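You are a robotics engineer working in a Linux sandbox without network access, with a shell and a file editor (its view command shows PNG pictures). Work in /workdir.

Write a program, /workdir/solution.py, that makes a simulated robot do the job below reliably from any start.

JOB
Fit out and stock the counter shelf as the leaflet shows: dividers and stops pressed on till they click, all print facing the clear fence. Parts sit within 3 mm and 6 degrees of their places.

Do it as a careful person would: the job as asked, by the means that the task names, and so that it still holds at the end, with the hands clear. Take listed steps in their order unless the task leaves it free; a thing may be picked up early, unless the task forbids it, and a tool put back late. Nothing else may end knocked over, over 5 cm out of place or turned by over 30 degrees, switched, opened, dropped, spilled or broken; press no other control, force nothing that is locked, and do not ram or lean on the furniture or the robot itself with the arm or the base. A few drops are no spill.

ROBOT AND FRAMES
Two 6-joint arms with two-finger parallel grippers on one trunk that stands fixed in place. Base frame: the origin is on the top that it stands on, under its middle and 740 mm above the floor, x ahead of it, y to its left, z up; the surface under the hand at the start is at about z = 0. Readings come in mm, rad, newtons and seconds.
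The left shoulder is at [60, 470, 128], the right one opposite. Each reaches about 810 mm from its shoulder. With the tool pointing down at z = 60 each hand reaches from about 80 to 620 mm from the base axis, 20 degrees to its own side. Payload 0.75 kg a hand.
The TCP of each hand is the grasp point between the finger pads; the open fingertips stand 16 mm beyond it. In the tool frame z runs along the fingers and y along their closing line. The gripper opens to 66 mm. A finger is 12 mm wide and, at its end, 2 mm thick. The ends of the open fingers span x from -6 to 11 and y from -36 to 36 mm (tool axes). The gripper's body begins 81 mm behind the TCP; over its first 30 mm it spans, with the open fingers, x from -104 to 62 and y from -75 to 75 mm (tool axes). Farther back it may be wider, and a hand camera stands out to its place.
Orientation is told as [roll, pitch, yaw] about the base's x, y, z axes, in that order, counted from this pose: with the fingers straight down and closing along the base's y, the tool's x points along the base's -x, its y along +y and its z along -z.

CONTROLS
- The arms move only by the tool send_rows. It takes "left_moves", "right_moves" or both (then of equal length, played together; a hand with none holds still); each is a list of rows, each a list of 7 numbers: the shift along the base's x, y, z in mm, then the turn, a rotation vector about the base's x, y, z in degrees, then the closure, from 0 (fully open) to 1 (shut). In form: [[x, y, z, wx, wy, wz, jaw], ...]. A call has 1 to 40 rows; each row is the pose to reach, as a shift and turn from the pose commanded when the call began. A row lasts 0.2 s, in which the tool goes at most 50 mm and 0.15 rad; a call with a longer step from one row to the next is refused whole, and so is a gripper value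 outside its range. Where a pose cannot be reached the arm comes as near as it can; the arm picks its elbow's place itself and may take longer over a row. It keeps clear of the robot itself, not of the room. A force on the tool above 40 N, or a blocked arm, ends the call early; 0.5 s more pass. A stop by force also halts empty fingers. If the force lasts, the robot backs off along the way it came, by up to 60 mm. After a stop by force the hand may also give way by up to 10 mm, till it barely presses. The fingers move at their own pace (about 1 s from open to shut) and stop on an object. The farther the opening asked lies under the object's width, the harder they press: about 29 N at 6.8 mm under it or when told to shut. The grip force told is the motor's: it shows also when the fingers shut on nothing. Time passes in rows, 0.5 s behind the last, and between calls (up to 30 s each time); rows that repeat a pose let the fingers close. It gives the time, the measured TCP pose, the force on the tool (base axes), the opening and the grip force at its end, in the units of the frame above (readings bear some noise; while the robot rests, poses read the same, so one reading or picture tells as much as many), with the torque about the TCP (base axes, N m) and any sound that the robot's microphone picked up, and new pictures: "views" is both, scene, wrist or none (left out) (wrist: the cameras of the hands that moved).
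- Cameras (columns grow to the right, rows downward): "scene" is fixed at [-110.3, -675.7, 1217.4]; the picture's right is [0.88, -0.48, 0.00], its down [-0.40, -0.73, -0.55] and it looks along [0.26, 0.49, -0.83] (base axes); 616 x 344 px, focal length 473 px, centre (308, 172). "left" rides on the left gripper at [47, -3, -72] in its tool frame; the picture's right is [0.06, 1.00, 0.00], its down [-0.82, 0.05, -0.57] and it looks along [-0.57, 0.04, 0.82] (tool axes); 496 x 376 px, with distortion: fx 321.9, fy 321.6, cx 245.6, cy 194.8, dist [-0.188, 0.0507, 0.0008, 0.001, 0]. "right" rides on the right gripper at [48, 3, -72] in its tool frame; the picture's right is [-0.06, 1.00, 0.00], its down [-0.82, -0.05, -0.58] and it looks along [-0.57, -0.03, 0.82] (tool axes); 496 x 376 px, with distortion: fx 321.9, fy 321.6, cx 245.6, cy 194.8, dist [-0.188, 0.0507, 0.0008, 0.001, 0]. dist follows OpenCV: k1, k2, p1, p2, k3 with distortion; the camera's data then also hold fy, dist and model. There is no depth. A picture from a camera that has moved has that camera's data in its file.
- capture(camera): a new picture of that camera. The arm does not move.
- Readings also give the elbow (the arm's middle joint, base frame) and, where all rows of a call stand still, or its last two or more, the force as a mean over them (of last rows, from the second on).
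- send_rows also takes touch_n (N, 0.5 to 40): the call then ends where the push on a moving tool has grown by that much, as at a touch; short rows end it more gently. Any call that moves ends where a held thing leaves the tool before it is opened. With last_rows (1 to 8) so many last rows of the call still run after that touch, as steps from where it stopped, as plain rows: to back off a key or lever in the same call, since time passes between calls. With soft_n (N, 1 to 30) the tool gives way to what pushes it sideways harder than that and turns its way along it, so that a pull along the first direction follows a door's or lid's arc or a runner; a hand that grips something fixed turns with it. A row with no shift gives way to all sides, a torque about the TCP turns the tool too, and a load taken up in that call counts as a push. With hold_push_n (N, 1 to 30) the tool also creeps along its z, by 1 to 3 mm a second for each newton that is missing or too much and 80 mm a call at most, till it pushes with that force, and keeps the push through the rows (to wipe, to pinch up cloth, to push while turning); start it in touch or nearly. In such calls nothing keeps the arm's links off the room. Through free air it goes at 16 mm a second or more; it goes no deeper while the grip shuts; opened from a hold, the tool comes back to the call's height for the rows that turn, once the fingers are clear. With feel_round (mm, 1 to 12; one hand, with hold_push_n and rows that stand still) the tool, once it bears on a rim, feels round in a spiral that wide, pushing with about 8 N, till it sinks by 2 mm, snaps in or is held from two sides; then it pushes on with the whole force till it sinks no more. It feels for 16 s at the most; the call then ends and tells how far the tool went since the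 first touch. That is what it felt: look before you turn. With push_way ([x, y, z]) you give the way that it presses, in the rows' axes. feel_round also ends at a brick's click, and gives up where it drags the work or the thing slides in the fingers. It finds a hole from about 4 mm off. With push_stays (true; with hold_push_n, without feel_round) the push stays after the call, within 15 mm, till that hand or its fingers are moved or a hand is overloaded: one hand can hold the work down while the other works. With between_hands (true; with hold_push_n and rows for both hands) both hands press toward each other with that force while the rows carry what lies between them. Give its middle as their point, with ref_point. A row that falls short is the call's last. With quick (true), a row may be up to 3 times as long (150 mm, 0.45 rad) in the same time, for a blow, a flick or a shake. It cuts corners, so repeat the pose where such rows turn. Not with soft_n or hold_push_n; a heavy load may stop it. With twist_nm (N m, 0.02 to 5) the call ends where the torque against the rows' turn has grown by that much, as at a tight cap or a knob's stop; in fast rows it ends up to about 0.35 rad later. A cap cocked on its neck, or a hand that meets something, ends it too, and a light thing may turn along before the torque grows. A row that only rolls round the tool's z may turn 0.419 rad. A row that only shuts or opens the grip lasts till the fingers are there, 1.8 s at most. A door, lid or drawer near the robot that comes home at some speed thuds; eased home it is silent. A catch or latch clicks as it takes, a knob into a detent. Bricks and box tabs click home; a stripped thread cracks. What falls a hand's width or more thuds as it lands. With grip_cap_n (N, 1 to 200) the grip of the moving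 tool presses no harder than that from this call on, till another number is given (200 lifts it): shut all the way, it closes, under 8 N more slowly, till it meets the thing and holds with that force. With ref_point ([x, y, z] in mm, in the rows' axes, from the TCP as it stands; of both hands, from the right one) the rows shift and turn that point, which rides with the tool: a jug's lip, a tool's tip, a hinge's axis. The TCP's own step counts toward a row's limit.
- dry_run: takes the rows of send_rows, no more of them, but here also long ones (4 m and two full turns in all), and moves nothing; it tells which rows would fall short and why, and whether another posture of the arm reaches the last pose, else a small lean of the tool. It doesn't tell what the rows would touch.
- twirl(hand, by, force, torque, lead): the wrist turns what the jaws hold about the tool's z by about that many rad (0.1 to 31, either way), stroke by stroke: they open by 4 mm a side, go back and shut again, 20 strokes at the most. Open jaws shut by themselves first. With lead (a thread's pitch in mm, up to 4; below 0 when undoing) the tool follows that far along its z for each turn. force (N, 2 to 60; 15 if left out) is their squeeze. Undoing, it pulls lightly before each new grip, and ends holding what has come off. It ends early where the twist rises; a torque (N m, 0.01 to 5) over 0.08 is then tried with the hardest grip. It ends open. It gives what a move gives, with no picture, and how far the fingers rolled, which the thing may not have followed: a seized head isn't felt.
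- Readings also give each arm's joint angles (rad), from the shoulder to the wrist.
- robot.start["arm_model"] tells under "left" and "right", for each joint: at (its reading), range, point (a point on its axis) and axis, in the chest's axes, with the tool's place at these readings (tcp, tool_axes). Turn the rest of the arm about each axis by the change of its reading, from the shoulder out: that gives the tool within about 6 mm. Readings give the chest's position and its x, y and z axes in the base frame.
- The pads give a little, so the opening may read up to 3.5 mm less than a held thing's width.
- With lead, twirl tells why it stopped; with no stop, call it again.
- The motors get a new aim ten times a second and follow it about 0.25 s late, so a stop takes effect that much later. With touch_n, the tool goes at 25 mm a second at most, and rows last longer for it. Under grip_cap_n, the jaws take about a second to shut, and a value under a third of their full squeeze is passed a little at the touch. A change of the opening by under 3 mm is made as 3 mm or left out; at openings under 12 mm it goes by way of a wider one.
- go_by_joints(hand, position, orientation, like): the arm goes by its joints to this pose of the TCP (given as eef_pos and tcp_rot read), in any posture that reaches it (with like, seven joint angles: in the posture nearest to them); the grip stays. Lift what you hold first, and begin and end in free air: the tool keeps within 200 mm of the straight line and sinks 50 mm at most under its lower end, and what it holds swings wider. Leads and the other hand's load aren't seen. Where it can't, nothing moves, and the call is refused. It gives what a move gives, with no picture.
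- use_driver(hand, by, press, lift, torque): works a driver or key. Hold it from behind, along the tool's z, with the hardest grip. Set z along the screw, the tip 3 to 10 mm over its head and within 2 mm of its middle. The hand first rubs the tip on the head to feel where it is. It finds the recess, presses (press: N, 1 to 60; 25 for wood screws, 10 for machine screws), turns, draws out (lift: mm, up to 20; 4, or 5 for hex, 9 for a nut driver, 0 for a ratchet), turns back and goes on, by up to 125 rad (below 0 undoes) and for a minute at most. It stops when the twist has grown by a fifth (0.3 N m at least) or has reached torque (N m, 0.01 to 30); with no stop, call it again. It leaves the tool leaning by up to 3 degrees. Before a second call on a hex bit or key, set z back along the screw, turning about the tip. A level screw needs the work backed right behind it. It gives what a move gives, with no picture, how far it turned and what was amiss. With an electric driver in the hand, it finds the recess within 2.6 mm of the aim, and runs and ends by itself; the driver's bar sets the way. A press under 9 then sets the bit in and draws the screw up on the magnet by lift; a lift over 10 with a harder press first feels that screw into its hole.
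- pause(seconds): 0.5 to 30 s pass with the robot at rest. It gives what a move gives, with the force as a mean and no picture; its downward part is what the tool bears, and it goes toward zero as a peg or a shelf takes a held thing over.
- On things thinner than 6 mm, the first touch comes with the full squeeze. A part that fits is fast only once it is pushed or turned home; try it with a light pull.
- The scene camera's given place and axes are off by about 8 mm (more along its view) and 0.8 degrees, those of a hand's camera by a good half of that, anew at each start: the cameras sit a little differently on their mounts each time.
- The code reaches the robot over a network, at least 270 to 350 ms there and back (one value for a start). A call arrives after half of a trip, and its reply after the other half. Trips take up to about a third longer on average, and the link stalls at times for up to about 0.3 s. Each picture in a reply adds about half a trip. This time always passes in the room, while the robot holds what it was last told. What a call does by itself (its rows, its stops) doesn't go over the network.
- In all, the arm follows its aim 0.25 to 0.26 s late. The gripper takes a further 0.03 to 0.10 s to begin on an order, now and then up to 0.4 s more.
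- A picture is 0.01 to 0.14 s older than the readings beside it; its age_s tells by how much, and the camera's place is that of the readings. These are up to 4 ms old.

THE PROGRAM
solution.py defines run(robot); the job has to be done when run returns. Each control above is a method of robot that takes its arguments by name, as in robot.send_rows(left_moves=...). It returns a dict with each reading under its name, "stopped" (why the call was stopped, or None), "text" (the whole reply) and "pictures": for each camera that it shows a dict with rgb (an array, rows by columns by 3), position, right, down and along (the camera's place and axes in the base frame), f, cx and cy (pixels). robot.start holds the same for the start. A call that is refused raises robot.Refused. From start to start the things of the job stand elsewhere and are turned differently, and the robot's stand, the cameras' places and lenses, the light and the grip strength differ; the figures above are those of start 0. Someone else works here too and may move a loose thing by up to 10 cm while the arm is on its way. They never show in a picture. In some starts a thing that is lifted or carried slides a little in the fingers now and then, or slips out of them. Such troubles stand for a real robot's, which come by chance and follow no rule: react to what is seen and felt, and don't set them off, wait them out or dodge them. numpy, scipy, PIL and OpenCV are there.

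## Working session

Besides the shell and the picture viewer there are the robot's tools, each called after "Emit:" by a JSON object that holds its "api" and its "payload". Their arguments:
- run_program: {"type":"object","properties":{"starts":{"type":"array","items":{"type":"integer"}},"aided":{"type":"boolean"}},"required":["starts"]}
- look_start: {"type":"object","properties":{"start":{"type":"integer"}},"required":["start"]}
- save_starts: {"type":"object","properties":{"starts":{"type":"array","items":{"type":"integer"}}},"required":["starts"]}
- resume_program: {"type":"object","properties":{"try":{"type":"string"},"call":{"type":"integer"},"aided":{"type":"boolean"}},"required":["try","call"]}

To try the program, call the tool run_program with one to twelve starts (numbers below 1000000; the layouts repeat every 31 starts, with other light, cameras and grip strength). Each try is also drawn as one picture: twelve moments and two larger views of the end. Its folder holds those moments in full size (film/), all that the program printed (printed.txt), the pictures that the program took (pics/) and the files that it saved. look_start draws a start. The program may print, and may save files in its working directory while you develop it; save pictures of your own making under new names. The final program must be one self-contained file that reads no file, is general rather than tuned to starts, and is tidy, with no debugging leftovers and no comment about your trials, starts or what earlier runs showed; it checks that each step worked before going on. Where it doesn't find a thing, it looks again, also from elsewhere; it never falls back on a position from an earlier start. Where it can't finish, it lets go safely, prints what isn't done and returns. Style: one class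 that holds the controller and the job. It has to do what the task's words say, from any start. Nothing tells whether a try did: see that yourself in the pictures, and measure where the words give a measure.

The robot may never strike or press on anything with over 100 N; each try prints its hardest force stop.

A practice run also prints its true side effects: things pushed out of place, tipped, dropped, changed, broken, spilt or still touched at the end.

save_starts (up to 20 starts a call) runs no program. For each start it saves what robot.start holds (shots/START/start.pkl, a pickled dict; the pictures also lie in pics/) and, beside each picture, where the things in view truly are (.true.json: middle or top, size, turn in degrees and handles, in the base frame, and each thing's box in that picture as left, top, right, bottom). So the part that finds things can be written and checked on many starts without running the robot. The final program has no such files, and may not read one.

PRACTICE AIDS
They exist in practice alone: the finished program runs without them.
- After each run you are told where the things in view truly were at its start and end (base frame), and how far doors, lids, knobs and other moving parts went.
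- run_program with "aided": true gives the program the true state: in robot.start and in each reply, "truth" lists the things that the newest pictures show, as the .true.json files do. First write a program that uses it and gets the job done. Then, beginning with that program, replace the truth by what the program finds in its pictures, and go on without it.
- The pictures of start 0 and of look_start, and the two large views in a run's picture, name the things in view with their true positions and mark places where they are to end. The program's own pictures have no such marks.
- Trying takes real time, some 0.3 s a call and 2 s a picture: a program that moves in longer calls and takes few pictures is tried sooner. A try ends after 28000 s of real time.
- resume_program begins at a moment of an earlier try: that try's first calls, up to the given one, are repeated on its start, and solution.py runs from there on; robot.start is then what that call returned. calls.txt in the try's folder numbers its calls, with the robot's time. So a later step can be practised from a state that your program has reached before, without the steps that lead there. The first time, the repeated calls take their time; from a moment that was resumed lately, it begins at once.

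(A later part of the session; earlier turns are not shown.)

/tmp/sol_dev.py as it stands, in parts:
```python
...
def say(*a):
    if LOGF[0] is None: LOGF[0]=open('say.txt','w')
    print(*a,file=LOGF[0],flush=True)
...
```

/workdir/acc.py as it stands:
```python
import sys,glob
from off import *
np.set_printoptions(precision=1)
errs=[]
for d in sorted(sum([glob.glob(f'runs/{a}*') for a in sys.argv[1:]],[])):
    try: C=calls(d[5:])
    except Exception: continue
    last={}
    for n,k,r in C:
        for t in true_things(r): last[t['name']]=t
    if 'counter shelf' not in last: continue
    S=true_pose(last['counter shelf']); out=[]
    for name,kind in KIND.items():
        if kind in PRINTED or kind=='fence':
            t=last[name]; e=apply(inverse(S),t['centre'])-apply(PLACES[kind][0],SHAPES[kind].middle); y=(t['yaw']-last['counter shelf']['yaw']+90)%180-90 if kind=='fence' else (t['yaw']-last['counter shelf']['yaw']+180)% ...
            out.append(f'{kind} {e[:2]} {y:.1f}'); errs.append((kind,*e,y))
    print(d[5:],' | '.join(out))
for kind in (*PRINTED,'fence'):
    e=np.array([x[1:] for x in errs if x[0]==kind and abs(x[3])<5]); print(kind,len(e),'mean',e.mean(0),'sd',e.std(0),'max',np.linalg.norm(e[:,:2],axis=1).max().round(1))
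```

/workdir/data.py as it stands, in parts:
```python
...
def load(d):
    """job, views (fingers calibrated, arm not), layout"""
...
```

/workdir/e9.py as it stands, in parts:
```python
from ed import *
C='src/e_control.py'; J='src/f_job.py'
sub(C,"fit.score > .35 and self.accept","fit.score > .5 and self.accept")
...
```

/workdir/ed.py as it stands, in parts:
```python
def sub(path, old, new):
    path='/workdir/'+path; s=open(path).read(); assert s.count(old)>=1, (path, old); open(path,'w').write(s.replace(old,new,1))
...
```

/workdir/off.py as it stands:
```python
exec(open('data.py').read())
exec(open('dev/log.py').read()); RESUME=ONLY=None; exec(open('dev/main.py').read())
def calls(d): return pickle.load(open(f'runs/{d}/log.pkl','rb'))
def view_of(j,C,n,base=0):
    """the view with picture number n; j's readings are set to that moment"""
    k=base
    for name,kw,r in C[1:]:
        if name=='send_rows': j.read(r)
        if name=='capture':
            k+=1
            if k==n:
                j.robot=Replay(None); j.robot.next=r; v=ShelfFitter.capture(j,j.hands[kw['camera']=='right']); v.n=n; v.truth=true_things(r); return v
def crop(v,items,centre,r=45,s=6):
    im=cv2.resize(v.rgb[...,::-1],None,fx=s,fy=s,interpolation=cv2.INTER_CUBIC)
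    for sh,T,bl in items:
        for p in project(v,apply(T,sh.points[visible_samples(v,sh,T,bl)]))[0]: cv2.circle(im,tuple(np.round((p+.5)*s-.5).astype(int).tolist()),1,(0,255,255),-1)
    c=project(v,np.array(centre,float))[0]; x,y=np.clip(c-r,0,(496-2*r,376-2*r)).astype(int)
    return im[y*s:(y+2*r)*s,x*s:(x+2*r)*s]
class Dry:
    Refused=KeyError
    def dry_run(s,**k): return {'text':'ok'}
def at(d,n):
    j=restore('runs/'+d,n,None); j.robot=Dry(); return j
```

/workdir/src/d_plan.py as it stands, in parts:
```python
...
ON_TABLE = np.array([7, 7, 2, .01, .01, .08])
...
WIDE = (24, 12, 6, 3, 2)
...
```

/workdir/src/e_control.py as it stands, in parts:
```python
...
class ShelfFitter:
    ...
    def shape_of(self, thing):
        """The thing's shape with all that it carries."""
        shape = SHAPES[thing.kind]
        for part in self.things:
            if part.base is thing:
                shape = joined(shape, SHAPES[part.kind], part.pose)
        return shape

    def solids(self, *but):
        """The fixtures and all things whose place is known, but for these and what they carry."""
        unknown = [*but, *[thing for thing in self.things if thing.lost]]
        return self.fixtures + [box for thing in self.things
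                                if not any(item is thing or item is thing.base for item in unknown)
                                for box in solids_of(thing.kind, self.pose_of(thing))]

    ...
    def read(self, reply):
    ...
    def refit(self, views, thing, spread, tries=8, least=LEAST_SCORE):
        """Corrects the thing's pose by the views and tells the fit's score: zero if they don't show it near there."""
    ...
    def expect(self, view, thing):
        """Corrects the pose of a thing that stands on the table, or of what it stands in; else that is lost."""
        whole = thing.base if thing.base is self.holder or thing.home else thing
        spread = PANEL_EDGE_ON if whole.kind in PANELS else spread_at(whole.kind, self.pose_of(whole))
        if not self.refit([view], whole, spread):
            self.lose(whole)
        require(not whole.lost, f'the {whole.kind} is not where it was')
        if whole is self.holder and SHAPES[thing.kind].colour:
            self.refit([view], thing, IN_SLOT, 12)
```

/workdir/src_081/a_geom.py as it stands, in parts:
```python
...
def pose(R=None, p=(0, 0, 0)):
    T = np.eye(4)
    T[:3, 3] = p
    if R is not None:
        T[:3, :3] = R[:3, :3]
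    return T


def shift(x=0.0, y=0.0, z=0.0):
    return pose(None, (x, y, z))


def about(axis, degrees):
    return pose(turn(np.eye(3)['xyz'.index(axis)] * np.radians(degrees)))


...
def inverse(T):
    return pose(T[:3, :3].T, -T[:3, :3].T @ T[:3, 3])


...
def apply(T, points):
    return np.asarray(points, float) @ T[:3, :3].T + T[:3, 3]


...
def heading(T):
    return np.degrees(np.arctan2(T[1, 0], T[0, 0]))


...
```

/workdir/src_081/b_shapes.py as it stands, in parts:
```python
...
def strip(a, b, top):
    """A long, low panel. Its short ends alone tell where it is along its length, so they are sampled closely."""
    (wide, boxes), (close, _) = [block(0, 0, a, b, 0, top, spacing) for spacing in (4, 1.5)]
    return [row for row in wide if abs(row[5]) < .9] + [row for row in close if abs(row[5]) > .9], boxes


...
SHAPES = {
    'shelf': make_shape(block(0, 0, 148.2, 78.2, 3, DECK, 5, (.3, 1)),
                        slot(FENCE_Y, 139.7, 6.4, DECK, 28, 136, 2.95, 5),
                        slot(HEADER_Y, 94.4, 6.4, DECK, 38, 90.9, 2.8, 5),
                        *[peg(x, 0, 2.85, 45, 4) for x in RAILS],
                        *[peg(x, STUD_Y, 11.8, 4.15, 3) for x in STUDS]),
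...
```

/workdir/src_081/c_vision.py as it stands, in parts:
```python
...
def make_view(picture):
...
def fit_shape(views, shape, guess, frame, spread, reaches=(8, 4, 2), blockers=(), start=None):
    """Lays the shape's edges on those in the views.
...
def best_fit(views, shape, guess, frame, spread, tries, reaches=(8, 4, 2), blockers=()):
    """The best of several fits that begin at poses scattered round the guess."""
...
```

```bash
cd /workdir && cat > q23.py <<'E'
from off import *
import json
from PIL import Image
for dev,st,n0,run,ns in (('082_start261',403,95,'081_start261',(450,455,458,463,465,467,469,486,489)),('077_start243',445,103,'076_start243',(500,503,506,508))):
    j=at(dev,st); hand=j.hands[1]; H0=j.holder.pose.copy(); C=calls(dev); v0=view_of(j,C,n0)
    raw=make_view([r for n,k,r in C if n=='capture'][n0-1]['pictures']['right']); K=v0.pose@inverse(raw.pose)
    def view(n):
        d=json.load(open(f'runs/{run}/pics/{n}_right.json')); d['rgb']=np.array(Image.open(f'runs/{run}/pics/{n}_right.png').convert('RGB'))
        v=make_view(d); v.hand=hand; v.pose=K@v.pose; v.covered=v0.covered; v.others=[]; return v
    V=[view(n) for n in ns]; S=j.shape_of(j.holder); bl=j.solids(j.holder)
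    for tries,reach in ((8,WIDE),(24,WIDE),(8,WIDE[2:])):
        j.holder.pose=H0; out=[]
        for v in V:
            T=j.holder.pose; f=best_fit([v],S,T,shift(*apply(T,SHAPES['holder'].middle))@about('z',heading(T)),ON_TABLE,tries,reach,bl); j.holder.pose=f.pose
            out.append(f'{(inverse(H0)@f.pose)[0,3]:.0f}:{f.score:.2f}/{f.count}')
        print(run,tries,len(reach),*out)
    for v in V[:4]:
        print('  scan',*[f'{x}:{(f:=fit_shape([v],S,H0@shift(x),H0,ON_TABLE*(.02,1,1,1,1,1),(8,4,2),bl)).score:.2f}/{f.count}' for x in range(-20,9,4)])
E
python3 q23.py
```

```text
081_start261 8 5 -6:0.69/187 0:0.81/149 -0:0.81/167 -0:0.84/188 -0:0.79/188 -1:0.80/182 -1:0.79/177 1:0.80/134 1:0.77/132
081_start261 24 5 1:0.79/165 0:0.82/149 -0:0.81/167 -0:0.85/188 -0:0.79/188 -1:0.80/182 -1:0.79/177 1:0.80/134 1:0.77/132
081_start261 8 3 1:0.79/165 0:0.82/149 -0:0.81/167 -0:0.83/200 -0:0.78/188 -1:0.80/182 -1:0.79/177 1:0.80/134 1:0.77/132
  scan -20:0.57/197 -16:0.63/176 -12:0.64/182 -8:0.66/190 -4:0.69/188 0:0.79/166 4:0.74/167 8:0.71/172
  scan -20:0.67/166 -16:0.67/169 -12:0.68/173 -8:0.74/171 -4:0.79/154 0:0.81/161 4:0.74/164 8:0.70/168
  scan -20:0.68/172 -16:0.70/171 -12:0.79/153 -8:0.79/160 -4:0.79/163 0:0.81/167 4:0.73/170 8:0.70/176
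  scan -20:0.82/180 -16:0.83/183 -12:0.82/186 -8:0.82/192 -4:0.82/198 0:0.83/202 4:0.78/206 8:0.75/208
076_start243 8 5 -0:0.81/170 1:0.81/155 4:0.75/147 2:0.80/167
076_start243 24 5 -0:0.81/170 1:0.81/155 1:0.81/154 2:0.80/168
076_start243 8 3 -0:0.80/170 1:0.81/155 1:0.81/154 2:0.80/168
  scan -20:0.63/157 -16:0.64/163 -12:0.65/169 -8:0.68/173 -4:0.69/177 0:0.80/170 4:0.75/161 8:0.72/163
  scan -20:0.63/163 -16:0.67/150 -12:0.66/159 -8:0.69/164 -4:0.70/160 0:0.76/166 4:0.73/150 8:0.76/141
  scan -20:0.62/158 -16:0.63/160 -12:0.64/166 -8:0.67/173 -4:0.72/169 0:0.78/152 4:0.72/159 8:0.70/162
  scan -20:0.66/172 -16:0.66/177 -12:0.71/174 -8:0.76/157 -4:0.77/163 0:0.76/167 4:0.73/171 8:0.72/176
```

```bash
cd /workdir && python3 - <<'E'
from ed import sub
sub('src/e_control.py','''        if not self.refit([view], whole, spread):
''','''        if not self.refit([view], whole, spread, 24 if whole is self.holder else 8):
''')
E
awk 'length>120' src/*; cp -r src src_084; ./mk.sh
```

```text
2671 lines
```

Emit:
{"api": "run_program", "payload": {"starts": [268,269,270,271,272,273,274,275], "aided": true}}

```text
start 268: the program ran to its end; ended at 1255 s after 677 calls; force stops 0; side effects: none; picture: runs/084_start268/film.png
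truly, at the start (base frame, mm): counter shelf middle [232.0, -112.0, 19.0], turned -14.0 degrees; front fence middle [456.0, -316.0, 25.0], turned -96.0 degrees; header board middle [504.0, -320.0, 76.0], turned -96.0 degrees; dish bar pack middle [159.0, -307.0, 34.0], turned 134.0 degrees; freshener pack middle [218.0, -413.0, 45.0], turned -153.0 degrees; rose soap pack middle [318.0, -284.0, 38.0], turned 147.0 degrees; lane divider middle [420.0, 98.0, 28.0], turned -119.0 degrees; lane divider middle [178.0, 155.0, 28.0], turned -84.0 degrees; lane divider middle [316.0, 200.0, 28.0], turned -77.0 degrees; lane divider middle [324.0, 251.0, 28.0], turned -81.0 degrees; back stop middle [217.0, 99.0, 6.0], turned -140.0 degrees; back stop middle [442.0, 214.0, 6.0], turned 134.0 degrees; back stop middle [327.0, 89.0, 6.0], turned -5.0 degrees; counter shelf leaflet middle [622.0, 104.0, 133.0], turned -85.0 degrees; panel holder middle [480.0, -318.0, 13.0], turned -96.0 degrees; figure three tile middle [395.0, 393.0, 35.0], turned -90.0 degrees
truly, at the end (base frame, mm): counter shelf middle [267.0, -96.0, 19.0], turned -15.0 degrees; front fence middle [251.0, -158.0, 35.0], turned -15.0 degrees; header board middle [284.0, -32.0, 86.0], turned -15.0 degrees; dish bar pack middle [183.0, -107.0, 52.0], turned -15.0 degrees; freshener pack middle [269.0, -130.0, 63.0], turned -15.0 degrees; rose soap pack middle [344.0, -149.0, 56.0], turned -15.0 degrees; lane divider middle [139.0, -62.0, 46.0], turned -15.0 degrees; lane divider middle [396.0, -130.0, 46.0], turned -15.0 degrees; back stop middle [353.0, -118.0, 39.0], turned -15.0 degrees; rupee tile middle [325.0, 513.0, 35.0], turned -90.0 degrees; figure five tile middle [325.0, 465.0, 35.0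], turned -90.0 degrees; figure seven tile middle [395.0, 537.0, 35.0], turned -90.0 degrees; figure nine tile middle [395.0, 489.0, 35.0], turned -90.0 degrees; figure one tile middle [395.0, 441.0, 35.0], turned -90.0 degrees; figure four tile middle [325.0, 417.0, 35.0], turned -90.0 degrees; figure three tile middle [395.0, 393.0, 35.0], turned -90.0 degrees
The shelf is fitted out and stocked.

start 269: the program ran to its end; ended at 1425 s after 829 calls; force stops 0; side effects: none; picture: runs/084_start269/film.png
truly, at the start (base frame, mm): counter shelf middle [262.0, 30.0, 19.0], turned -157.0 degrees; front fence middle [459.0, -169.0, 25.0], turned -90.0 degrees; header board middle [507.0, -169.0, 76.0], turned -90.0 degrees; dish bar pack middle [208.0, -247.0, 34.0], turned 117.0 degrees; freshener pack middle [341.0, -155.0, 45.0], turned 82.0 degrees; rose soap pack middle [299.0, -363.0, 38.0], turned 62.0 degrees; lane divider middle [333.0, 194.0, 28.0], turned -100.0 degrees; lane divider middle [277.0, 248.0, 28.0], turned -92.0 degrees; lane divider middle [303.0, 296.0, 28.0], turned -86.0 degrees; lane divider middle [302.0, 376.0, 28.0], turned -110.0 degrees; back stop middle [401.0, 371.0, 6.0], turned -86.0 degrees; back stop middle [492.0, 142.0, 6.0], turned 81.0 degrees; back stop middle [141.0, 208.0, 6.0], turned 43.0 degrees; figure three tile middle [395.0, 493.0, 35.0], turned -90.0 degrees; figure one tile middle [395.0, 541.0, 35.0], turned -90.0 degrees; figure four tile middle [325.0, 517.0, 35.0], turned -90.0 degrees
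truly, at the end (base frame, mm): counter shelf middle [262.0, 30.0, 19.0], turned -157.0 degrees; front fence middle [237.0, 89.0, 35.0], turned 23.0 degrees; header board middle [289.0, -33.0, 86.0], turned -157.0 degrees; dish bar pack middle [321.0, 89.0, 52.0], turned -157.0 degrees; freshener pack middle [240.0, 56.0, 63.0], turned -157.0 degrees; rose soap pack middle [168.0, 26.0, 56.0], turned -157.0 degrees; lane divider middle [139.0, -21.0, 46.0], turned 23.0 degrees; lane divider middle [384.0, 81.0, 46.0], turned 23.0 degrees; lane divider middle [284.0, 39.0, 46.0], turned -157.0 degrees; lane divider middle [221.0, 13.0, 46.0], turned -157.0 degrees; back stop middle [181.0, -5.0, 39.0], turned 23.0 degrees; back stop middle [335.0, 60.0, 39.0], turned 23.0 degrees; back stop middle [253.0, 25.0, 39.0], turned -157.0 degrees; figure four tile middle [325.0, 517.0, 35.0], turned -90.0 degrees; figure five tile middle [325.0, 565.0, 35.0], turned -90.0 degrees; figure one tile middle [395.0, 541.0, 35.0], turned -90.0 degrees
The shelf is fitted out and stocked.

start 270: the program ran to its end; ended at 1522 s after 832 calls; force stops 0; side effects: none; picture: runs/084_start270/film.png
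truly, at the start (base frame, mm): counter shelf middle [200.0, -92.0, 19.0], turned -93.0 degrees; front fence middle [446.0, -268.0, 25.0], turned -86.0 degrees; header board middle [493.0, -265.0, 76.0], turned -86.0 degrees; dish bar pack middle [352.0, -240.0, 34.0], turned 27.0 degrees; freshener pack middle [216.0, -413.0, 45.0], turned -177.0 degrees; rose soap pack middle [605.0, -302.0, 38.0], turned 127.0 degrees; lane divider middle [299.0, 94.0, 28.0], turned -100.0 degrees; lane divider middle [415.0, 172.0, 28.0], turned -125.0 degrees; lane divider middle [263.0, 147.0, 28.0], turned -87.0 degrees; lane divider middle [247.0, 277.0, 28.0], turned -62.0 degrees; back stop middle [482.0, 249.0, 6.0], turned 65.0 degrees; back stop middle [394.0, -64.0, 6.0], turned -137.0 degrees; back stop middle [492.0, 31.0, 6.0], turned 176.0 degrees; panel holder middle [470.0, -267.0, 13.0], turned -86.0 degrees; figure three tile middle [395.0, 393.0, 35.0], turned -90.0 degrees; figure four tile middle [325.0, 417.0, 35.0], turned -90.0 degrees
truly, at the end (base frame, mm): counter shelf middle [200.0, -92.0, 19.0], turned -93.0 degrees; front fence middle [136.0, -90.0, 35.0], turned -93.0 degrees; header board middle [266.0, -95.0, 86.0], turned -93.0 degrees; dish bar pack middle [171.0, -13.0, 52.0], turned -93.0 degrees; freshener pack middle [168.0, -101.0, 63.0], turned -92.0 degrees; rose soap pack middle [163.0, -178.0, 56.0], turned -93.0 degrees; lane divider middle [198.0, -136.0, 46.0], turned 87.0 degrees; lane divider middle [206.0, 41.0, 46.0], turned 87.0 degrees; lane divider middle [201.0, -68.0, 46.0], turned -93.0 degrees; lane divider middle [194.0, -225.0, 46.0], turned -93.0 degrees; rupee tile middle [325.0, 513.0, 35.0], turned -90.0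 degrees; figure five tile middle [325.0, 465.0, 35.0], turned -90.0 degrees; figure seven tile middle [395.0, 537.0, 35.0], turned -90.0 degrees; figure nine tile middle [395.0, 489.0, 35.0], turned -90.0 degrees; figure four tile middle [325.0, 417.0, 35.0], turned -90.0 degrees; figure one tile middle [395.0, 441.0, 35.0], turned -90.0 degrees
Trouble: the left hand has not got through.
Trouble: the green does not sit right.
The shelf is fitted out and stocked.

start 271: the program ran to its end; ended at 1399 s after 715 calls; force stops 0; side effects: none; picture: runs/084_start271/film.png
truly, at the start (base frame, mm): counter shelf middle [229.0, 72.0, 19.0], turned -89.0 degrees; front fence middle [387.0, -143.0, 25.0], turned -90.0 degrees; header board middle [435.0, -143.0, 76.0], turned -90.0 degrees; dish bar pack middle [262.0, -144.0, 34.0], turned -48.0 degrees; freshener pack middle [48.0, -201.0, 45.0], turned -157.0 degrees; rose soap pack middle [250.0, -297.0, 38.0], turned 142.0 degrees; lane divider middle [187.0, 263.0, 28.0], turned -92.0 degrees; lane divider middle [334.0, 266.0, 28.0], turned -107.0 degrees; lane divider middle [311.0, 336.0, 28.0], turned -70.0 degrees; lane divider middle [245.0, 430.0, 28.0], turned -83.0 degrees; back stop middle [428.0, 42.0, 6.0], turned -11.0 degrees; back stop middle [363.0, 157.0, 6.0], turned 90.0 degrees; figure three tile middle [345.0, 543.0, 35.0], turned -90.0 degrees; figure four tile middle [275.0, 567.0, 35.0], turned -90.0 degrees; figure one tile middle [345.0, 591.0, 35.0], turned -90.0 degrees; panel holder middle [411.0, -143.0, 13.0], turned -90.0 degrees
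truly, at the end (base frame, mm): counter shelf middle [229.0, 72.0, 19.0], turned -89.0 degrees; front fence middle [165.0, 72.0, 35.0], turned -89.0 degrees; header board middle [295.0, 73.0, 86.0], turned -89.0 degrees; dish bar pack middle [195.0, 151.0, 52.0], turned -89.0 degrees; freshener pack middle [196.0, 61.0, 63.0], turned -89.0 degrees; rose soap pack middle [197.0, -17.0, 56.0], turned -89.0 degrees; lane divider middle [231.0, -61.0, 46.0], turned -89.0 degrees; lane divider middle [227.0, 205.0, 46.0], turned 91.0 degrees; lane divider middle [229.0, 96.0, 46.0], turned -89.0 degrees; lane divider middle [230.0, 28.0, 46.0], turned -89.0 degrees; back stop middle [230.0, 62.0, 39.0], turned -90.0 degrees; back stop middle [229.0, 151.0, 39.0], turned 91.0 degrees; back stop middle [231.0, -17.0, 39.0], turned -89.0 degrees; figure three tile middle [345.0, 543.0, 35.0], turned -90.0 degrees; figure holder middle [310.0, 615.0, 8.0], turned -90.0 degrees; thumb nut middle [190.0, 605.0, 8.0], turned -90.0 degrees
The shelf is fitted out and stocked.

start 272: the program ran to its end; ended at 1683 s after 849 calls; force stops 0; side effects: none; picture: runs/084_start272/film.png
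truly, at the start (base frame, mm): counter shelf middle [260.0, -50.0, 19.0], turned -90.0 degrees; front fence middle [407.0, -268.0, 25.0], turned -81.0 degrees; header board middle [454.0, -261.0, 76.0], turned -81.0 degrees; dish bar pack middle [21.0, -132.0, 34.0], turned -118.0 degrees; freshener pack middle [331.0, -354.0, 45.0], turned 87.0 degrees; rose soap pack middle [258.0, -442.0, 38.0], turned -3.0 degrees; lane divider middle [151.0, 143.0, 28.0], turned -106.0 degrees; lane divider middle [207.0, 204.0, 28.0], turned -92.0 degrees; lane divider middle [309.0, 247.0, 28.0], turned -91.0 degrees; lane divider middle [299.0, 169.0, 28.0], turned -95.0 degrees; back stop middle [445.0, -46.0, 6.0], turned 136.0 degrees; back stop middle [414.0, 258.0, 6.0], turned -1.0 degrees; back stop middle [399.0, 85.0, 6.0], turned 17.0 degrees; panel holder middle [431.0, -265.0, 13.0], turned -81.0 degrees; counter shelf leaflet middle [618.0, 42.0, 133.0], turned -90.0 degrees; figure three tile middle [345.0, 443.0, 35.0], turned -90.0 degrees
truly, at the end (base frame, mm): counter shelf middle [260.0, -50.0, 19.0], turned -90.0 degrees; front fence middle [196.0, -50.0, 35.0], turned -90.0 degrees; header board middle [326.0, -50.0, 86.0], turned -90.0 degrees; dish bar pack middle [227.0, 28.0, 52.0], turned -89.0 degrees; freshener pack middle [227.0, -60.0, 63.0], turned -90.0 degrees; rose soap pack middle [227.0, -141.0, 56.0], turned -90.0 degrees; lane divider middle [260.0, -26.0, 46.0], turned 90.0 degrees; lane divider middle [260.0, 83.0, 46.0], turned 90.0 degrees; lane divider middle [260.0, -183.0, 46.0], turned 90.0 degrees; lane divider middle [260.0, -94.0, 46.0], turned 90.0 degrees; back stop middle [261.0, 29.0, 39.0], turned -91.0 degrees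; figure nine tile middle [345.0, 539.0, 35.0], turned -90.0 degrees; figure one tile middle [345.0, 491.0, 35.0], turned -90.0 degrees; figure five tile middle [275.0, 515.0, 35.0], turned -90.0 degrees; figure seven tile middle [345.0, 587.0, 35.0], turned -90.0 degrees; figure three tile middle [345.0, 443.0, 35.0], turned -90.0 degrees
Trouble: the green is not where it was.
Trouble: a green was not found.
The shelf is fitted out and stocked.

start 273: the program ran to its end; ended at 1300 s after 719 calls; force stops 0; side effects: none; picture: runs/084_start273/film.png
truly, at the start (base frame, mm): counter shelf middle [310.0, -100.0, 19.0], turned -90.0 degrees; front fence middle [475.0, -333.0, 25.0], turned -92.0 degrees; header board middle [523.0, -334.0, 76.0], turned -92.0 degrees; dish bar pack middle [115.0, -185.0, 34.0], turned 62.0 degrees; freshener pack middle [167.0, -320.0, 45.0], turned 151.0 degrees; rose soap pack middle [336.0, -375.0, 38.0], turned 39.0 degrees; lane divider middle [386.0, 79.0, 28.0], turned -93.0 degrees; lane divider middle [183.0, 158.0, 28.0], turned -90.0 degrees; lane divider middle [351.0, 140.0, 28.0], turned -82.0 degrees; lane divider middle [224.0, 224.0, 28.0], turned -83.0 degrees; back stop middle [164.0, 286.0, 6.0], turned -92.0 degrees; back stop middle [142.0, -86.0, 6.0], turned -81.0 degrees; back stop middle [333.0, 315.0, 6.0], turned 13.0 degrees; counter shelf leaflet middle [634.0, 45.0, 133.0], turned -89.0 degrees; figure three tile middle [395.0, 393.0, 35.0], turned -90.0 degrees; figure four tile middle [325.0, 417.0, 35.0], turned -90.0 degrees
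truly, at the end (base frame, mm): counter shelf middle [310.0, -100.0, 19.0], turned -90.0 degrees; front fence middle [246.0, -100.0, 35.0], turned -90.0 degrees; header board middle [376.0, -99.0, 86.0], turned -90.0 degrees; dish bar pack middle [278.0, -21.0, 52.0], turned -90.0 degrees; freshener pack middle [278.0, -109.0, 63.0], turned -90.0 degrees; rose soap pack middle [277.0, -188.0, 56.0], turned -90.0 degrees; lane divider middle [310.0, -144.0, 46.0], turned 90.0 degrees; lane divider middle [310.0, 33.0, 46.0], turned -90.0 degrees; lane divider middle [310.0, -233.0, 46.0], turned -90.0 degrees; lane divider middle [310.0, -76.0, 46.0], turned 90.0 degrees; back stop middle [311.0, -110.0, 39.0], turned -90.0 degrees; rupee tile middle [325.0, 513.0, 35.0], turned -90.0 degrees; figure five tile middle [325.0, 465.0, 35.0], turned -90.0 degrees; figure seven tile middle [395.0, 537.0, 35.0], turned -90.0 degrees; figure nine tile middle [395.0, 489.0, 35.0], turned -90.0 degrees; figure four tile middle [325.0, 417.0, 35.0], turned -90.0 degrees
Trouble: no path to the held stop.
The shelf is fitted out and stocked.

start 274: the program ran to its end; ended at 1347 s after 827 calls; force stops 0; side effects: none; picture: runs/084_start274/film.png
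truly, at the start (base frame, mm): counter shelf middle [213.0, -37.0, 19.0], turned -69.0 degrees; front fence middle [417.0, -248.0, 25.0], turned -94.0 degrees; header board middle [465.0, -251.0, 76.0], turned -94.0 degrees; dish bar pack middle [285.0, -290.0, 34.0], turned -120.0 degrees; freshener pack middle [213.0, -451.0, 45.0], turned -105.0 degrees; rose soap pack middle [137.0, -267.0, 38.0], turned 174.0 degrees; lane divider middle [218.0, 159.0, 28.0], turned -82.0 degrees; lane divider middle [364.0, 202.0, 28.0], turned -56.0 degrees; lane divider middle [212.0, 211.0, 28.0], turned -89.0 degrees; lane divider middle [363.0, 310.0, 28.0], turned -89.0 degrees; back stop middle [431.0, -56.0, 6.0], turned -74.0 degrees; back stop middle [255.0, 358.0, 6.0], turned -59.0 degrees; back stop middle [412.0, 52.0, 6.0], turned 58.0 degrees; counter shelf leaflet middle [603.0, 70.0, 133.0], turned -90.0 degrees; panel holder middle [441.0, -249.0, 13.0], turned -94.0 degrees; figure three tile middle [345.0, 443.0, 35.0], turned -90.0 degrees
truly, at the end (base frame, mm): counter shelf middle [213.0, -37.0, 19.0], turned -69.0 degrees; front fence middle [154.0, -61.0, 35.0], turned -69.0 degrees; header board middle [275.0, -13.0, 86.0], turned -69.0 degrees; dish bar pack middle [153.0, 24.0, 52.0], turned -69.0 degrees; freshener pack middle [186.0, -58.0, 63.0], turned -69.0 degrees; rose soap pack middle [215.0, -131.0, 56.0], turned -68.0 degrees; lane divider middle [204.0, -14.0, 46.0], turned -69.0 degrees; lane divider middle [165.0, 87.0, 46.0], turned -69.0 degrees; lane divider middle [261.0, -161.0, 46.0], turned -69.0 degrees; lane divider middle [229.0, -78.0, 46.0], turned -68.0 degrees; back stop middle [185.0, 36.0, 39.0], turned -69.0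 degrees; back stop middle [217.0, -46.0, 39.0], turned -69.0 degrees; figure nine tile middle [345.0, 539.0, 35.0], turned -90.0 degrees; figure one tile middle [345.0, 491.0, 35.0], turned -90.0 degrees; figure five tile middle [275.0, 515.0, 35.0], turned -90.0 degrees; rupee tile middle [275.0, 563.0, 35.0], turned -90.0 degrees
The shelf is fitted out and stocked.

start 275: the program ran to its end; ended at 1565 s after 898 calls; force stops 0; side effects: none; picture: runs/084_start275/film.png
truly, at the start (base frame, mm): counter shelf middle [310.0, -100.0, 19.0], turned -90.0 degrees; front fence middle [457.0, -249.0, 25.0], turned -89.0 degrees; header board middle [505.0, -248.0, 76.0], turned -89.0 degrees; dish bar pack middle [278.0, -311.0, 34.0], turned -172.0 degrees; freshener pack middle [150.0, -249.0, 45.0], turned -161.0 degrees; rose soap pack middle [215.0, -398.0, 38.0], turned 116.0 degrees; lane divider middle [222.0, 90.0, 28.0], turned -87.0 degrees; lane divider middle [391.0, 98.0, 28.0], turned -101.0 degrees; lane divider middle [312.0, 164.0, 28.0], turned -67.0 degrees; lane divider middle [177.0, 245.0, 28.0], turned -82.0 degrees; back stop middle [435.0, 40.0, 6.0], turned 81.0 degrees; back stop middle [155.0, -4.0, 6.0], turned 11.0 degrees; back stop middle [416.0, 206.0, 6.0], turned 26.0 degrees; panel holder middle [481.0, -249.0, 13.0], turned -89.0 degrees; figure three tile middle [395.0, 393.0, 35.0], turned -90.0 degrees; figure four tile middle [325.0, 417.0, 35.0], turned -90.0 degrees
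truly, at the end (base frame, mm): counter shelf middle [310.0, -100.0, 19.0], turned -90.0 degrees; front fence middle [246.0, -101.0, 35.0], turned -90.0 degrees; header board middle [376.0, -100.0, 86.0], turned -90.0 degrees; dish bar pack middle [278.0, -23.0, 52.0], turned -89.0 degrees; freshener pack middle [278.0, -110.0, 63.0], turned -90.0 degrees; rose soap pack middle [278.0, -188.0, 56.0], turned -90.0 degrees; lane divider middle [310.0, -76.0, 46.0], turned 90.0 degrees; lane divider middle [310.0, -144.0, 46.0], turned 90.0 degrees; lane divider middle [310.0, -233.0, 46.0], turned -90.0 degrees; lane divider middle [310.0, 33.0, 46.0], turned -90.0 degrees; back stop middle [311.0, -110.0, 39.0], turned -90.0 degrees; back stop middle [311.0, -189.0, 39.0], turned -91.0 degrees; figure five tile middle [325.0, 465.0, 35.0], turned -90.0 degrees; figure four tile middle [325.0, 417.0, 35.0], turned -90.0 degrees; figure one tile middle [395.0, 441.0, 35.0], turned -90.0 degrees; figure three tile middle [395.0, 393.0, 35.0], turned -90.0 degrees
Trouble: the held divider is not seen.
Trouble: the red does not go home.
The shelf is fitted out and stocked.
```

```bash
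cd /workdir && python3 acc.py 084 | cut -c1-150; python3 - <<'E'
import re,glob
for f in sorted(glob.glob('/workdir/runs/084_*/say.txt')):
    L=open(f).read().split('\n'); n=sw=0
    for a,b in zip(L,L[1:]):
        x,y=[re.match(r'\s*refit (stop|green|blue|red) (v\d+)\w ([\d.]+)',s) for s in (a,b)]
        if x and y and x[1]==y[1] and x[2]==y[2]:
            n+=1
            if 'FAILED' not in b: sw+=1; print(f.split('/')[3],a.strip()[:70],'=>',b.strip()[:70])
    print(f.split('/')[3],'widened',n,'switched',sw)
E
grep -B12 -A3 "held divider is not seen" runs/084_start275/say.txt | grep -E "refit|TROUBLE|plan" | cut -c1-130; grep -B60 "red does not go home" runs/084_start275/say.txt | grep -E "measure|enter|push_home" | cut -c1-130
```

```text
084_start268 fence [0.6 0.1] 0.0 | header [-0.1 -0.6] 0.0 | green [0.3 0.1] 0.0 | blue [0.7 0.2] 0.0 | red [-0.6  1.2] 0.0
084_start269 fence [-0.  0.] 0.0 | header [-0.2  1.7] 0.0 | green [1.2 1.2] 0.0 | blue [ 0.1 -0. ] 0.0 | red [-0.6 -0.5] 0.0
084_start270 fence [1.4 0.1] 0.0 | header [-0.5 -0.7] 0.0 | green [ 1.2 -0.6] 0.0 | blue [0.7 1. ] 1.0 | red [-0.9  0.1] 0.0
084_start271 fence [-1.1  0.1] 0.0 | header [ 0.2 -0.8] 0.0 | green [-1.  -0.1] 0.0 | blue [ 0.4 -0.7] 0.0 | red [-0.3 -1. ] 0.0
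084_start272 fence [0.  0.1] 0.0 | header [ 0.  -0.8] 0.0 | green [ 0.6 -0.5] 1.0 | blue [ 0.  -0.5] 0.0 | red [ 2.3 -0.5] 0.0
084_start273 fence [0.  0.1] 0.0 | header [-1.  -0.8] 0.0 | green [-0.4  0.5] 0.0 | blue [-1.   0.5] 0.0 | red [-0.7 -0.5] 0.0
084_start274 fence [1.3 0.4] 0.0 | header [-0.2 -0.3] 0.0 | green [ 0.1 -1.7] 0.0 | blue [-0.1 -0.2] 0.0 | red [-0.2  0.7] 1.0
084_start275 fence [1.  0.1] 0.0 | header [ 0.  -0.8] 0.0 | green [1.6 0.5] 1.0 | blue [0.  0.5] 0.0 | red [-0.7  0.5] 0.0
green 8 mean [ 0.5 -0.1  0.1  0.2] sd [0.8 0.8 0.  0.4] max 1.8
blue 8 mean [0.1 0.1 0.1 0.1] sd [0.5 0.5 0.  0.3] max 1.2
red 8 mean [-0.2 -0.   0.6  0.1] sd [1.  0.7 0.  0.3] max 2.4
header 8 mean [-0.2 -0.4  0.5  0. ] sd [0.3 0.8 0.  0. ] max 1.8
fence 8 mean [ 0.4  0.1 -0.   0. ] sd [0.8 0.1 0.  0. ] max 1.4
084_start268 widened 0 switched 0
084_start269 widened 0 switched 0
084_start270 refit stop v53r 0.36/82 [-0.2 -1.3  1. ] [-0.7 -0.3  0.1] FAILED => refit stop v53r 0.61/77 [-0.2 -4.8  2.2] [ 0.6  0.4 -0. ]
084_start270 refit stop v66l 0.62/96 [0.4 1.  1.5] [-0.2 -0.1  1.1] => refit stop v66l 0.78/95 [-0.2 -0.1  0.5] [ 3.9 -0.5  1.2]
084_start270 widened 3 switched 2
084_start271 widened 0 switched 0
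084_start272 widened 2 switched 0
084_start273 widened 0 switched 0
084_start274 widened 0 switched 0
084_start275 refit stop v54r 0.37/81 [-0.   0.   0.8] [-0.2 -0.2 -0.2] FAILED => refit stop v54r 0.56/78 [-0.1 -1.4  1.3] [-4.2 -0.3  0. ]
084_start275 refit stop v62r 0.36/86 [-0.1  0.6  0.8] [ 0.2 -0.2  0.1] FAILED => refit stop v62r 0.57/83 [-0.1 -1.7  1.4] [-0.6 -0.7  0.3]
084_start275 refit stop v67l 0.43/87 [-0.6  0.2 -0.2] [-0.7  1.7 -0.3] => refit stop v67l 0.55/91 [-0.1 -2.3 -0.4] [-4.5  1.5 -0.2]
084_start275 refit stop v67l 0.55/91 [-0.1 -2.3 -0.4] [-4.5  1.5 -0.2] => refit stop v67l 0.66/91 [-0.3 -0.9 -0.1] [-0.3  0.8 -0.5]
084_start275 refit green v116r 0.15/52 [ 0.1 -0.2 -0.1] [ 0.  -0.4 -0.1] FAILED => refit green v116r 0.80/59 [ -0.4  -2.6 -11.8] [-0.3 -0.4 -0.1]
084_start275 widened 5 switched 5
plan(divider) -> way(20.5 leftg(x38 c8.5) > rightg(x0 c4.0) meet)
  refit divider v81l 0.91/116 [ 0.5 -2.1 -2.3] [ 0.2 -0.1 -0.2] 
  refit divider v82l 0.79/101 [-0.   0.2 -0.6] [-0.1 -0.1  0. ] 
  refit divider v83l 0.79/50 [ 0.1 -0.1  1.1] [-0.7  0.2  0.1] 
  refit divider v84r 0.54/131 [1.2 1.9 3.2] [ 1.1 -0.6 -0.6] 
  refit divider v85r 0.39/117 [-0.2  2.3 -1.8] [0.7 0.2 0.4] FAILED
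  TROUBLE the held divider is not seen
plan(divider) -> way(8.0 leftg(x38 c0.0) spot[180 -90   0])
  enter(right [ 89 -32  18] 0) -> False
  measure view141 [ 88.8 -32.6  71.2] [-0.2 -1.7 -0.7] true [ 95. -35.  70.] yaw 0 tilt 2
  enter(right [ 89 -32  18] 0) -> False
  measure view143 [ 90.1 -34.2  74.1] [-0.8 -1.5  0.6] true [ 96. -37.  72.] yaw 1 tilt 2
  enter(right [ 89 -32  18] 0) -> False
  measure view145 [ 89.4 -34.6  71. ] [ 0.2 -1.6 -0.2] true [ 95. -37.  70.] yaw 0 tilt 1
  enter(right [ 89 -32  18] 0) -> False
  measure view147 [ 92.2 -34.1  74.7] [ 0.1 -1.9  0. ] true [ 96. -36.  73.] yaw 0 tilt 1
  enter(right [ 89 -32  18] 0) -> False
```

```bash
cd /workdir && ls && awk 'length>120' src/* | head; wc -l src/* final_081.py; cat build.py; cat chk.py
```

```text
G263.pkl
acc.py
base.py
build.py
bundle.py
chk.py
data.py
dev
dig.sh
dry_d.pkl
e.py
e1.py
e2.py
e3.py
e4.py
e5.py
e6.py
e7.py
e8.py
e9.py
ed.py
faces.pkl
final_059.py
final_076.py
final_081.py
fing.pkl
fs1.py
h1.py
h2.py
m.png
meas.pkl
mk.sh
mont.py
o0.txt
o1.txt
off.py
p1.pkl
p1.py
p2.pkl
panels.pkl
pf.pkl
pf2.pkl
pics
pk.py
pr1.py
pr2.py
pr3.py
prints.pkl
prrows.pkl
q1.py
q10.py
q11.py
q12.py
q13.py
q14.py
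q15.py
q16.py
q17.py
q18.py
q19.py
q2.py
q20.py
q21.py
q22.py
q23.py
q3.py
q4.py
q5.py
q6.py
q7.py
q8.py
q9.py
r1.py
r10.py
r11.py
r2.py
r3.py
r4.py
r5.py
r6.py
r7.py
r8.py
r9.py
runs
s1.py
s2.py
s3.py
s4.py
s5.py
s6.py
s7.py
shelf_fit.py
shelfposes.pkl
shots
solution.py
src
src_027
src_034
src_035
src_040
src_048
src_052
src_053
src_058
src_059
src_072
src_075
src_076
src_081
src_084
start0
t1.py
t10.py
t11.py
t12.py
t13.py
t14.py
t15.py
t16.py
t17.py
t18.py
t19.py
t2.py
t20.py
t21.py
t22.py
t23.py
t24.py
t25.py
t26.py
t27.py
t28.py
t29.py
t3.py
t30.py
t31.py
t32.py
t33.py
t34.py
t35.py
t36.py
t37.py
t4.py
t5.py
t50.py
t6.py
t7.py
t8.py
t9.py
top.png
top.py
tr.py
track.pkl
u1.py
u2.py
u3.py
u4.py
u5.py
v
var1.py
view.py
vis.py
vis0.py
w1.py
w2.py
w3.py
w4.py
w5.py
x1.py
x2.py
x3.py
x4.py
x5.py
y1.py
y2.py
y3.py
y4.py
z1.py
z2.py
z3.py
z4.py
z5.py
z6.py
z7.py
z8.py
   241 src/a_geom.py
   158 src/b_shapes.py
   207 src/c_vision.py
   214 src/c_wsearch.py
   133 src/c_xhunt.py
   189 src/d_paths.py
   318 src/d_plan.py
   404 src/e_control.py
   636 src/f_job.py
  2494 final_081.py
  4994 total
"""build.py [dev file ...]: src/*.py (+ dev files) -> solution.py"""
import sys,glob
def source(): return ''.join(open(f).read() for f in sorted(glob.glob('/workdir/src/*.py')))
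if __name__=='__main__':
    s=source()+''.join('\n\n'+open(f).read() for f in sys.argv[1:])
    compile(s,'solution.py','exec'); open('/workdir/solution.py','w').write(s); print(len(s.splitlines()),'lines')
"""stdin lines: start, then x y yaw for shelf, fence, header, green, blue, red"""
import sys,numpy as np
P={'fence':(0,-64.1),'header':(0,66.4),'green':(-78.6,-32.5),'blue':(10,-32.5),'red':(88.7,-32.5)}
for l in sys.stdin:
    v=list(map(float,l.split()))
    if not v: continue
    s,*parts=np.reshape(v[1:],(-1,3)); a=np.radians(s[2]); R=np.array([[np.cos(a),np.sin(a)],[-np.sin(a),np.cos(a)]]); out=[]
    for (k,p),t in zip(P.items(),parts):
        m=180 if k=='fence' else 360; e=np.linalg.norm(R@(t[:2]-s[:2])-p); y=(t[2]-s[2]+m/2)%m-m/2
        out.append(f'{k} {e:.1f}mm {y:.0f}d'+(' !!!' if e>3 or abs(y)>6 else ''))
    print(int(v[0]),' | '.join(out))
```

```bash
cd /workdir && ls runs | tail -12; grep -n -i "red" runs/084_start275/say.txt | head -80
```

```text
082_start257
082_start261
082_start263
083_start263
084_start268
084_start269
084_start270
084_start271
084_start272
084_start273
084_start274
084_start275
12:  refit red v48r 0.87/189 [-2.3  3.5  2.2] [ 0.3 -0.8 -8.7]  alt[0.87, 0.66]
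316:== red #637
317:  read_print(red) #637 t1140 r653
318:    refit red v133r 0.88/189 [-0.7  0.1 -0.7] [-0.3  0.9 -0.3]  alt[0.88, 0.63]
319:    print red 0.50
320:plan(red) -> way(0.0 rightg(x0 c0.0) > rightg(x0 c0.0))
321:pick_up(right red g(x0 c0.0)) #685 t1159 r672
322:  refit red v134r 0.92/81 [-0.2 -0.3  1.4] [-0.  -0.4  0.2] 
323:  refit red v135r 0.88/92 [-0.1 -0.  -0.5] [ 0.  -0.2 -0.1] 
325:  refit red v136r 0.90/88 [-0.  -0.  -0.1] [ 0.5  0.1 -0.4] 
328:  register(view137 red) -> True 0.84/82
331:  refit red v138r 0.88/161 [-0. -0. -0.] [-0.1  0.1  0. ] 
341:  register(view139 red) -> True 0.63/82
344:  refit red v140r 0.77/168 [-0.  -0.9  0.2] [-2.2  0.1 -0.1] 
354:  register(view141 red) -> True 0.75/82
357:  refit red v142r 0.85/130 [ 0.  -0.4  0.2] [-1.2 -0.1  0. ] 
367:  register(view143 red) -> True 0.69/84
370:  refit red v144r 0.85/125 [ 0.  -0.3  0.3] [-1.7 -0.  -0. ] 
380:  register(view145 red) -> True 0.83/81
383:  refit red v146r 0.88/122 [-0.1 -0.5 -0. ] [-0.4  0.1  0.1] 
393:  register(view147 red) -> True 0.67/85
396:  refit red v148r 0.84/125 [-0.  -0.4  0.3] [-1.9 -0.1 -0.1] 
406:  TROUBLE the red does not go home
408:== red #792
409:plan(red) -> way(0.0 rightg(x0 c0.0) > rightg(x0 c0.0))
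411:  refit red v149r 0.95/48 [ 0.1 -0.6  0. ] [-1.4 -0.1  0.1] 
416:  refit red v151r 0.78/118 [-0.  -0.2 -0.1] [-0.3  0.1  0. ] 
424:    register(view152 red) -> False 0.85/38
426:    refit red v153r 0.89/82 [ 0.1 -0.   0.1] [-0.1 -0.1  0.1] 
432:    refit red v154l 0.79/143 [0.3 1.  0.4] [ 0.   0.3 -0. ] 
433:    print red 0.23
434:  sits_right(red [ 89 -32  18] ) -> True [-0.6  0.   0.4] true [ 88. -32.  56.] yaw 0 tilt 0
445:    refit red v158r 0.85/151 [ 0.5 -0.1 -0.3] [-0.2 -0.8 -0.3] 
446:    print red 0.33
447:  sits_right(red [ 89 -32  18] ) -> True [-0.5  1.   0.1] true [ 88. -32.  56.] yaw 0 tilt 0
502:    refit red v174r 0.82/148 [ 0.1 -0.1  0.3] [-0.1  0.2  0.2] 
503:    print red 0.00
504:  sits_right(red [ 89 -32  18] ) -> True [-0.3  1.   0.4] true [ 88. -32.  56.] yaw 0 tilt 0
```

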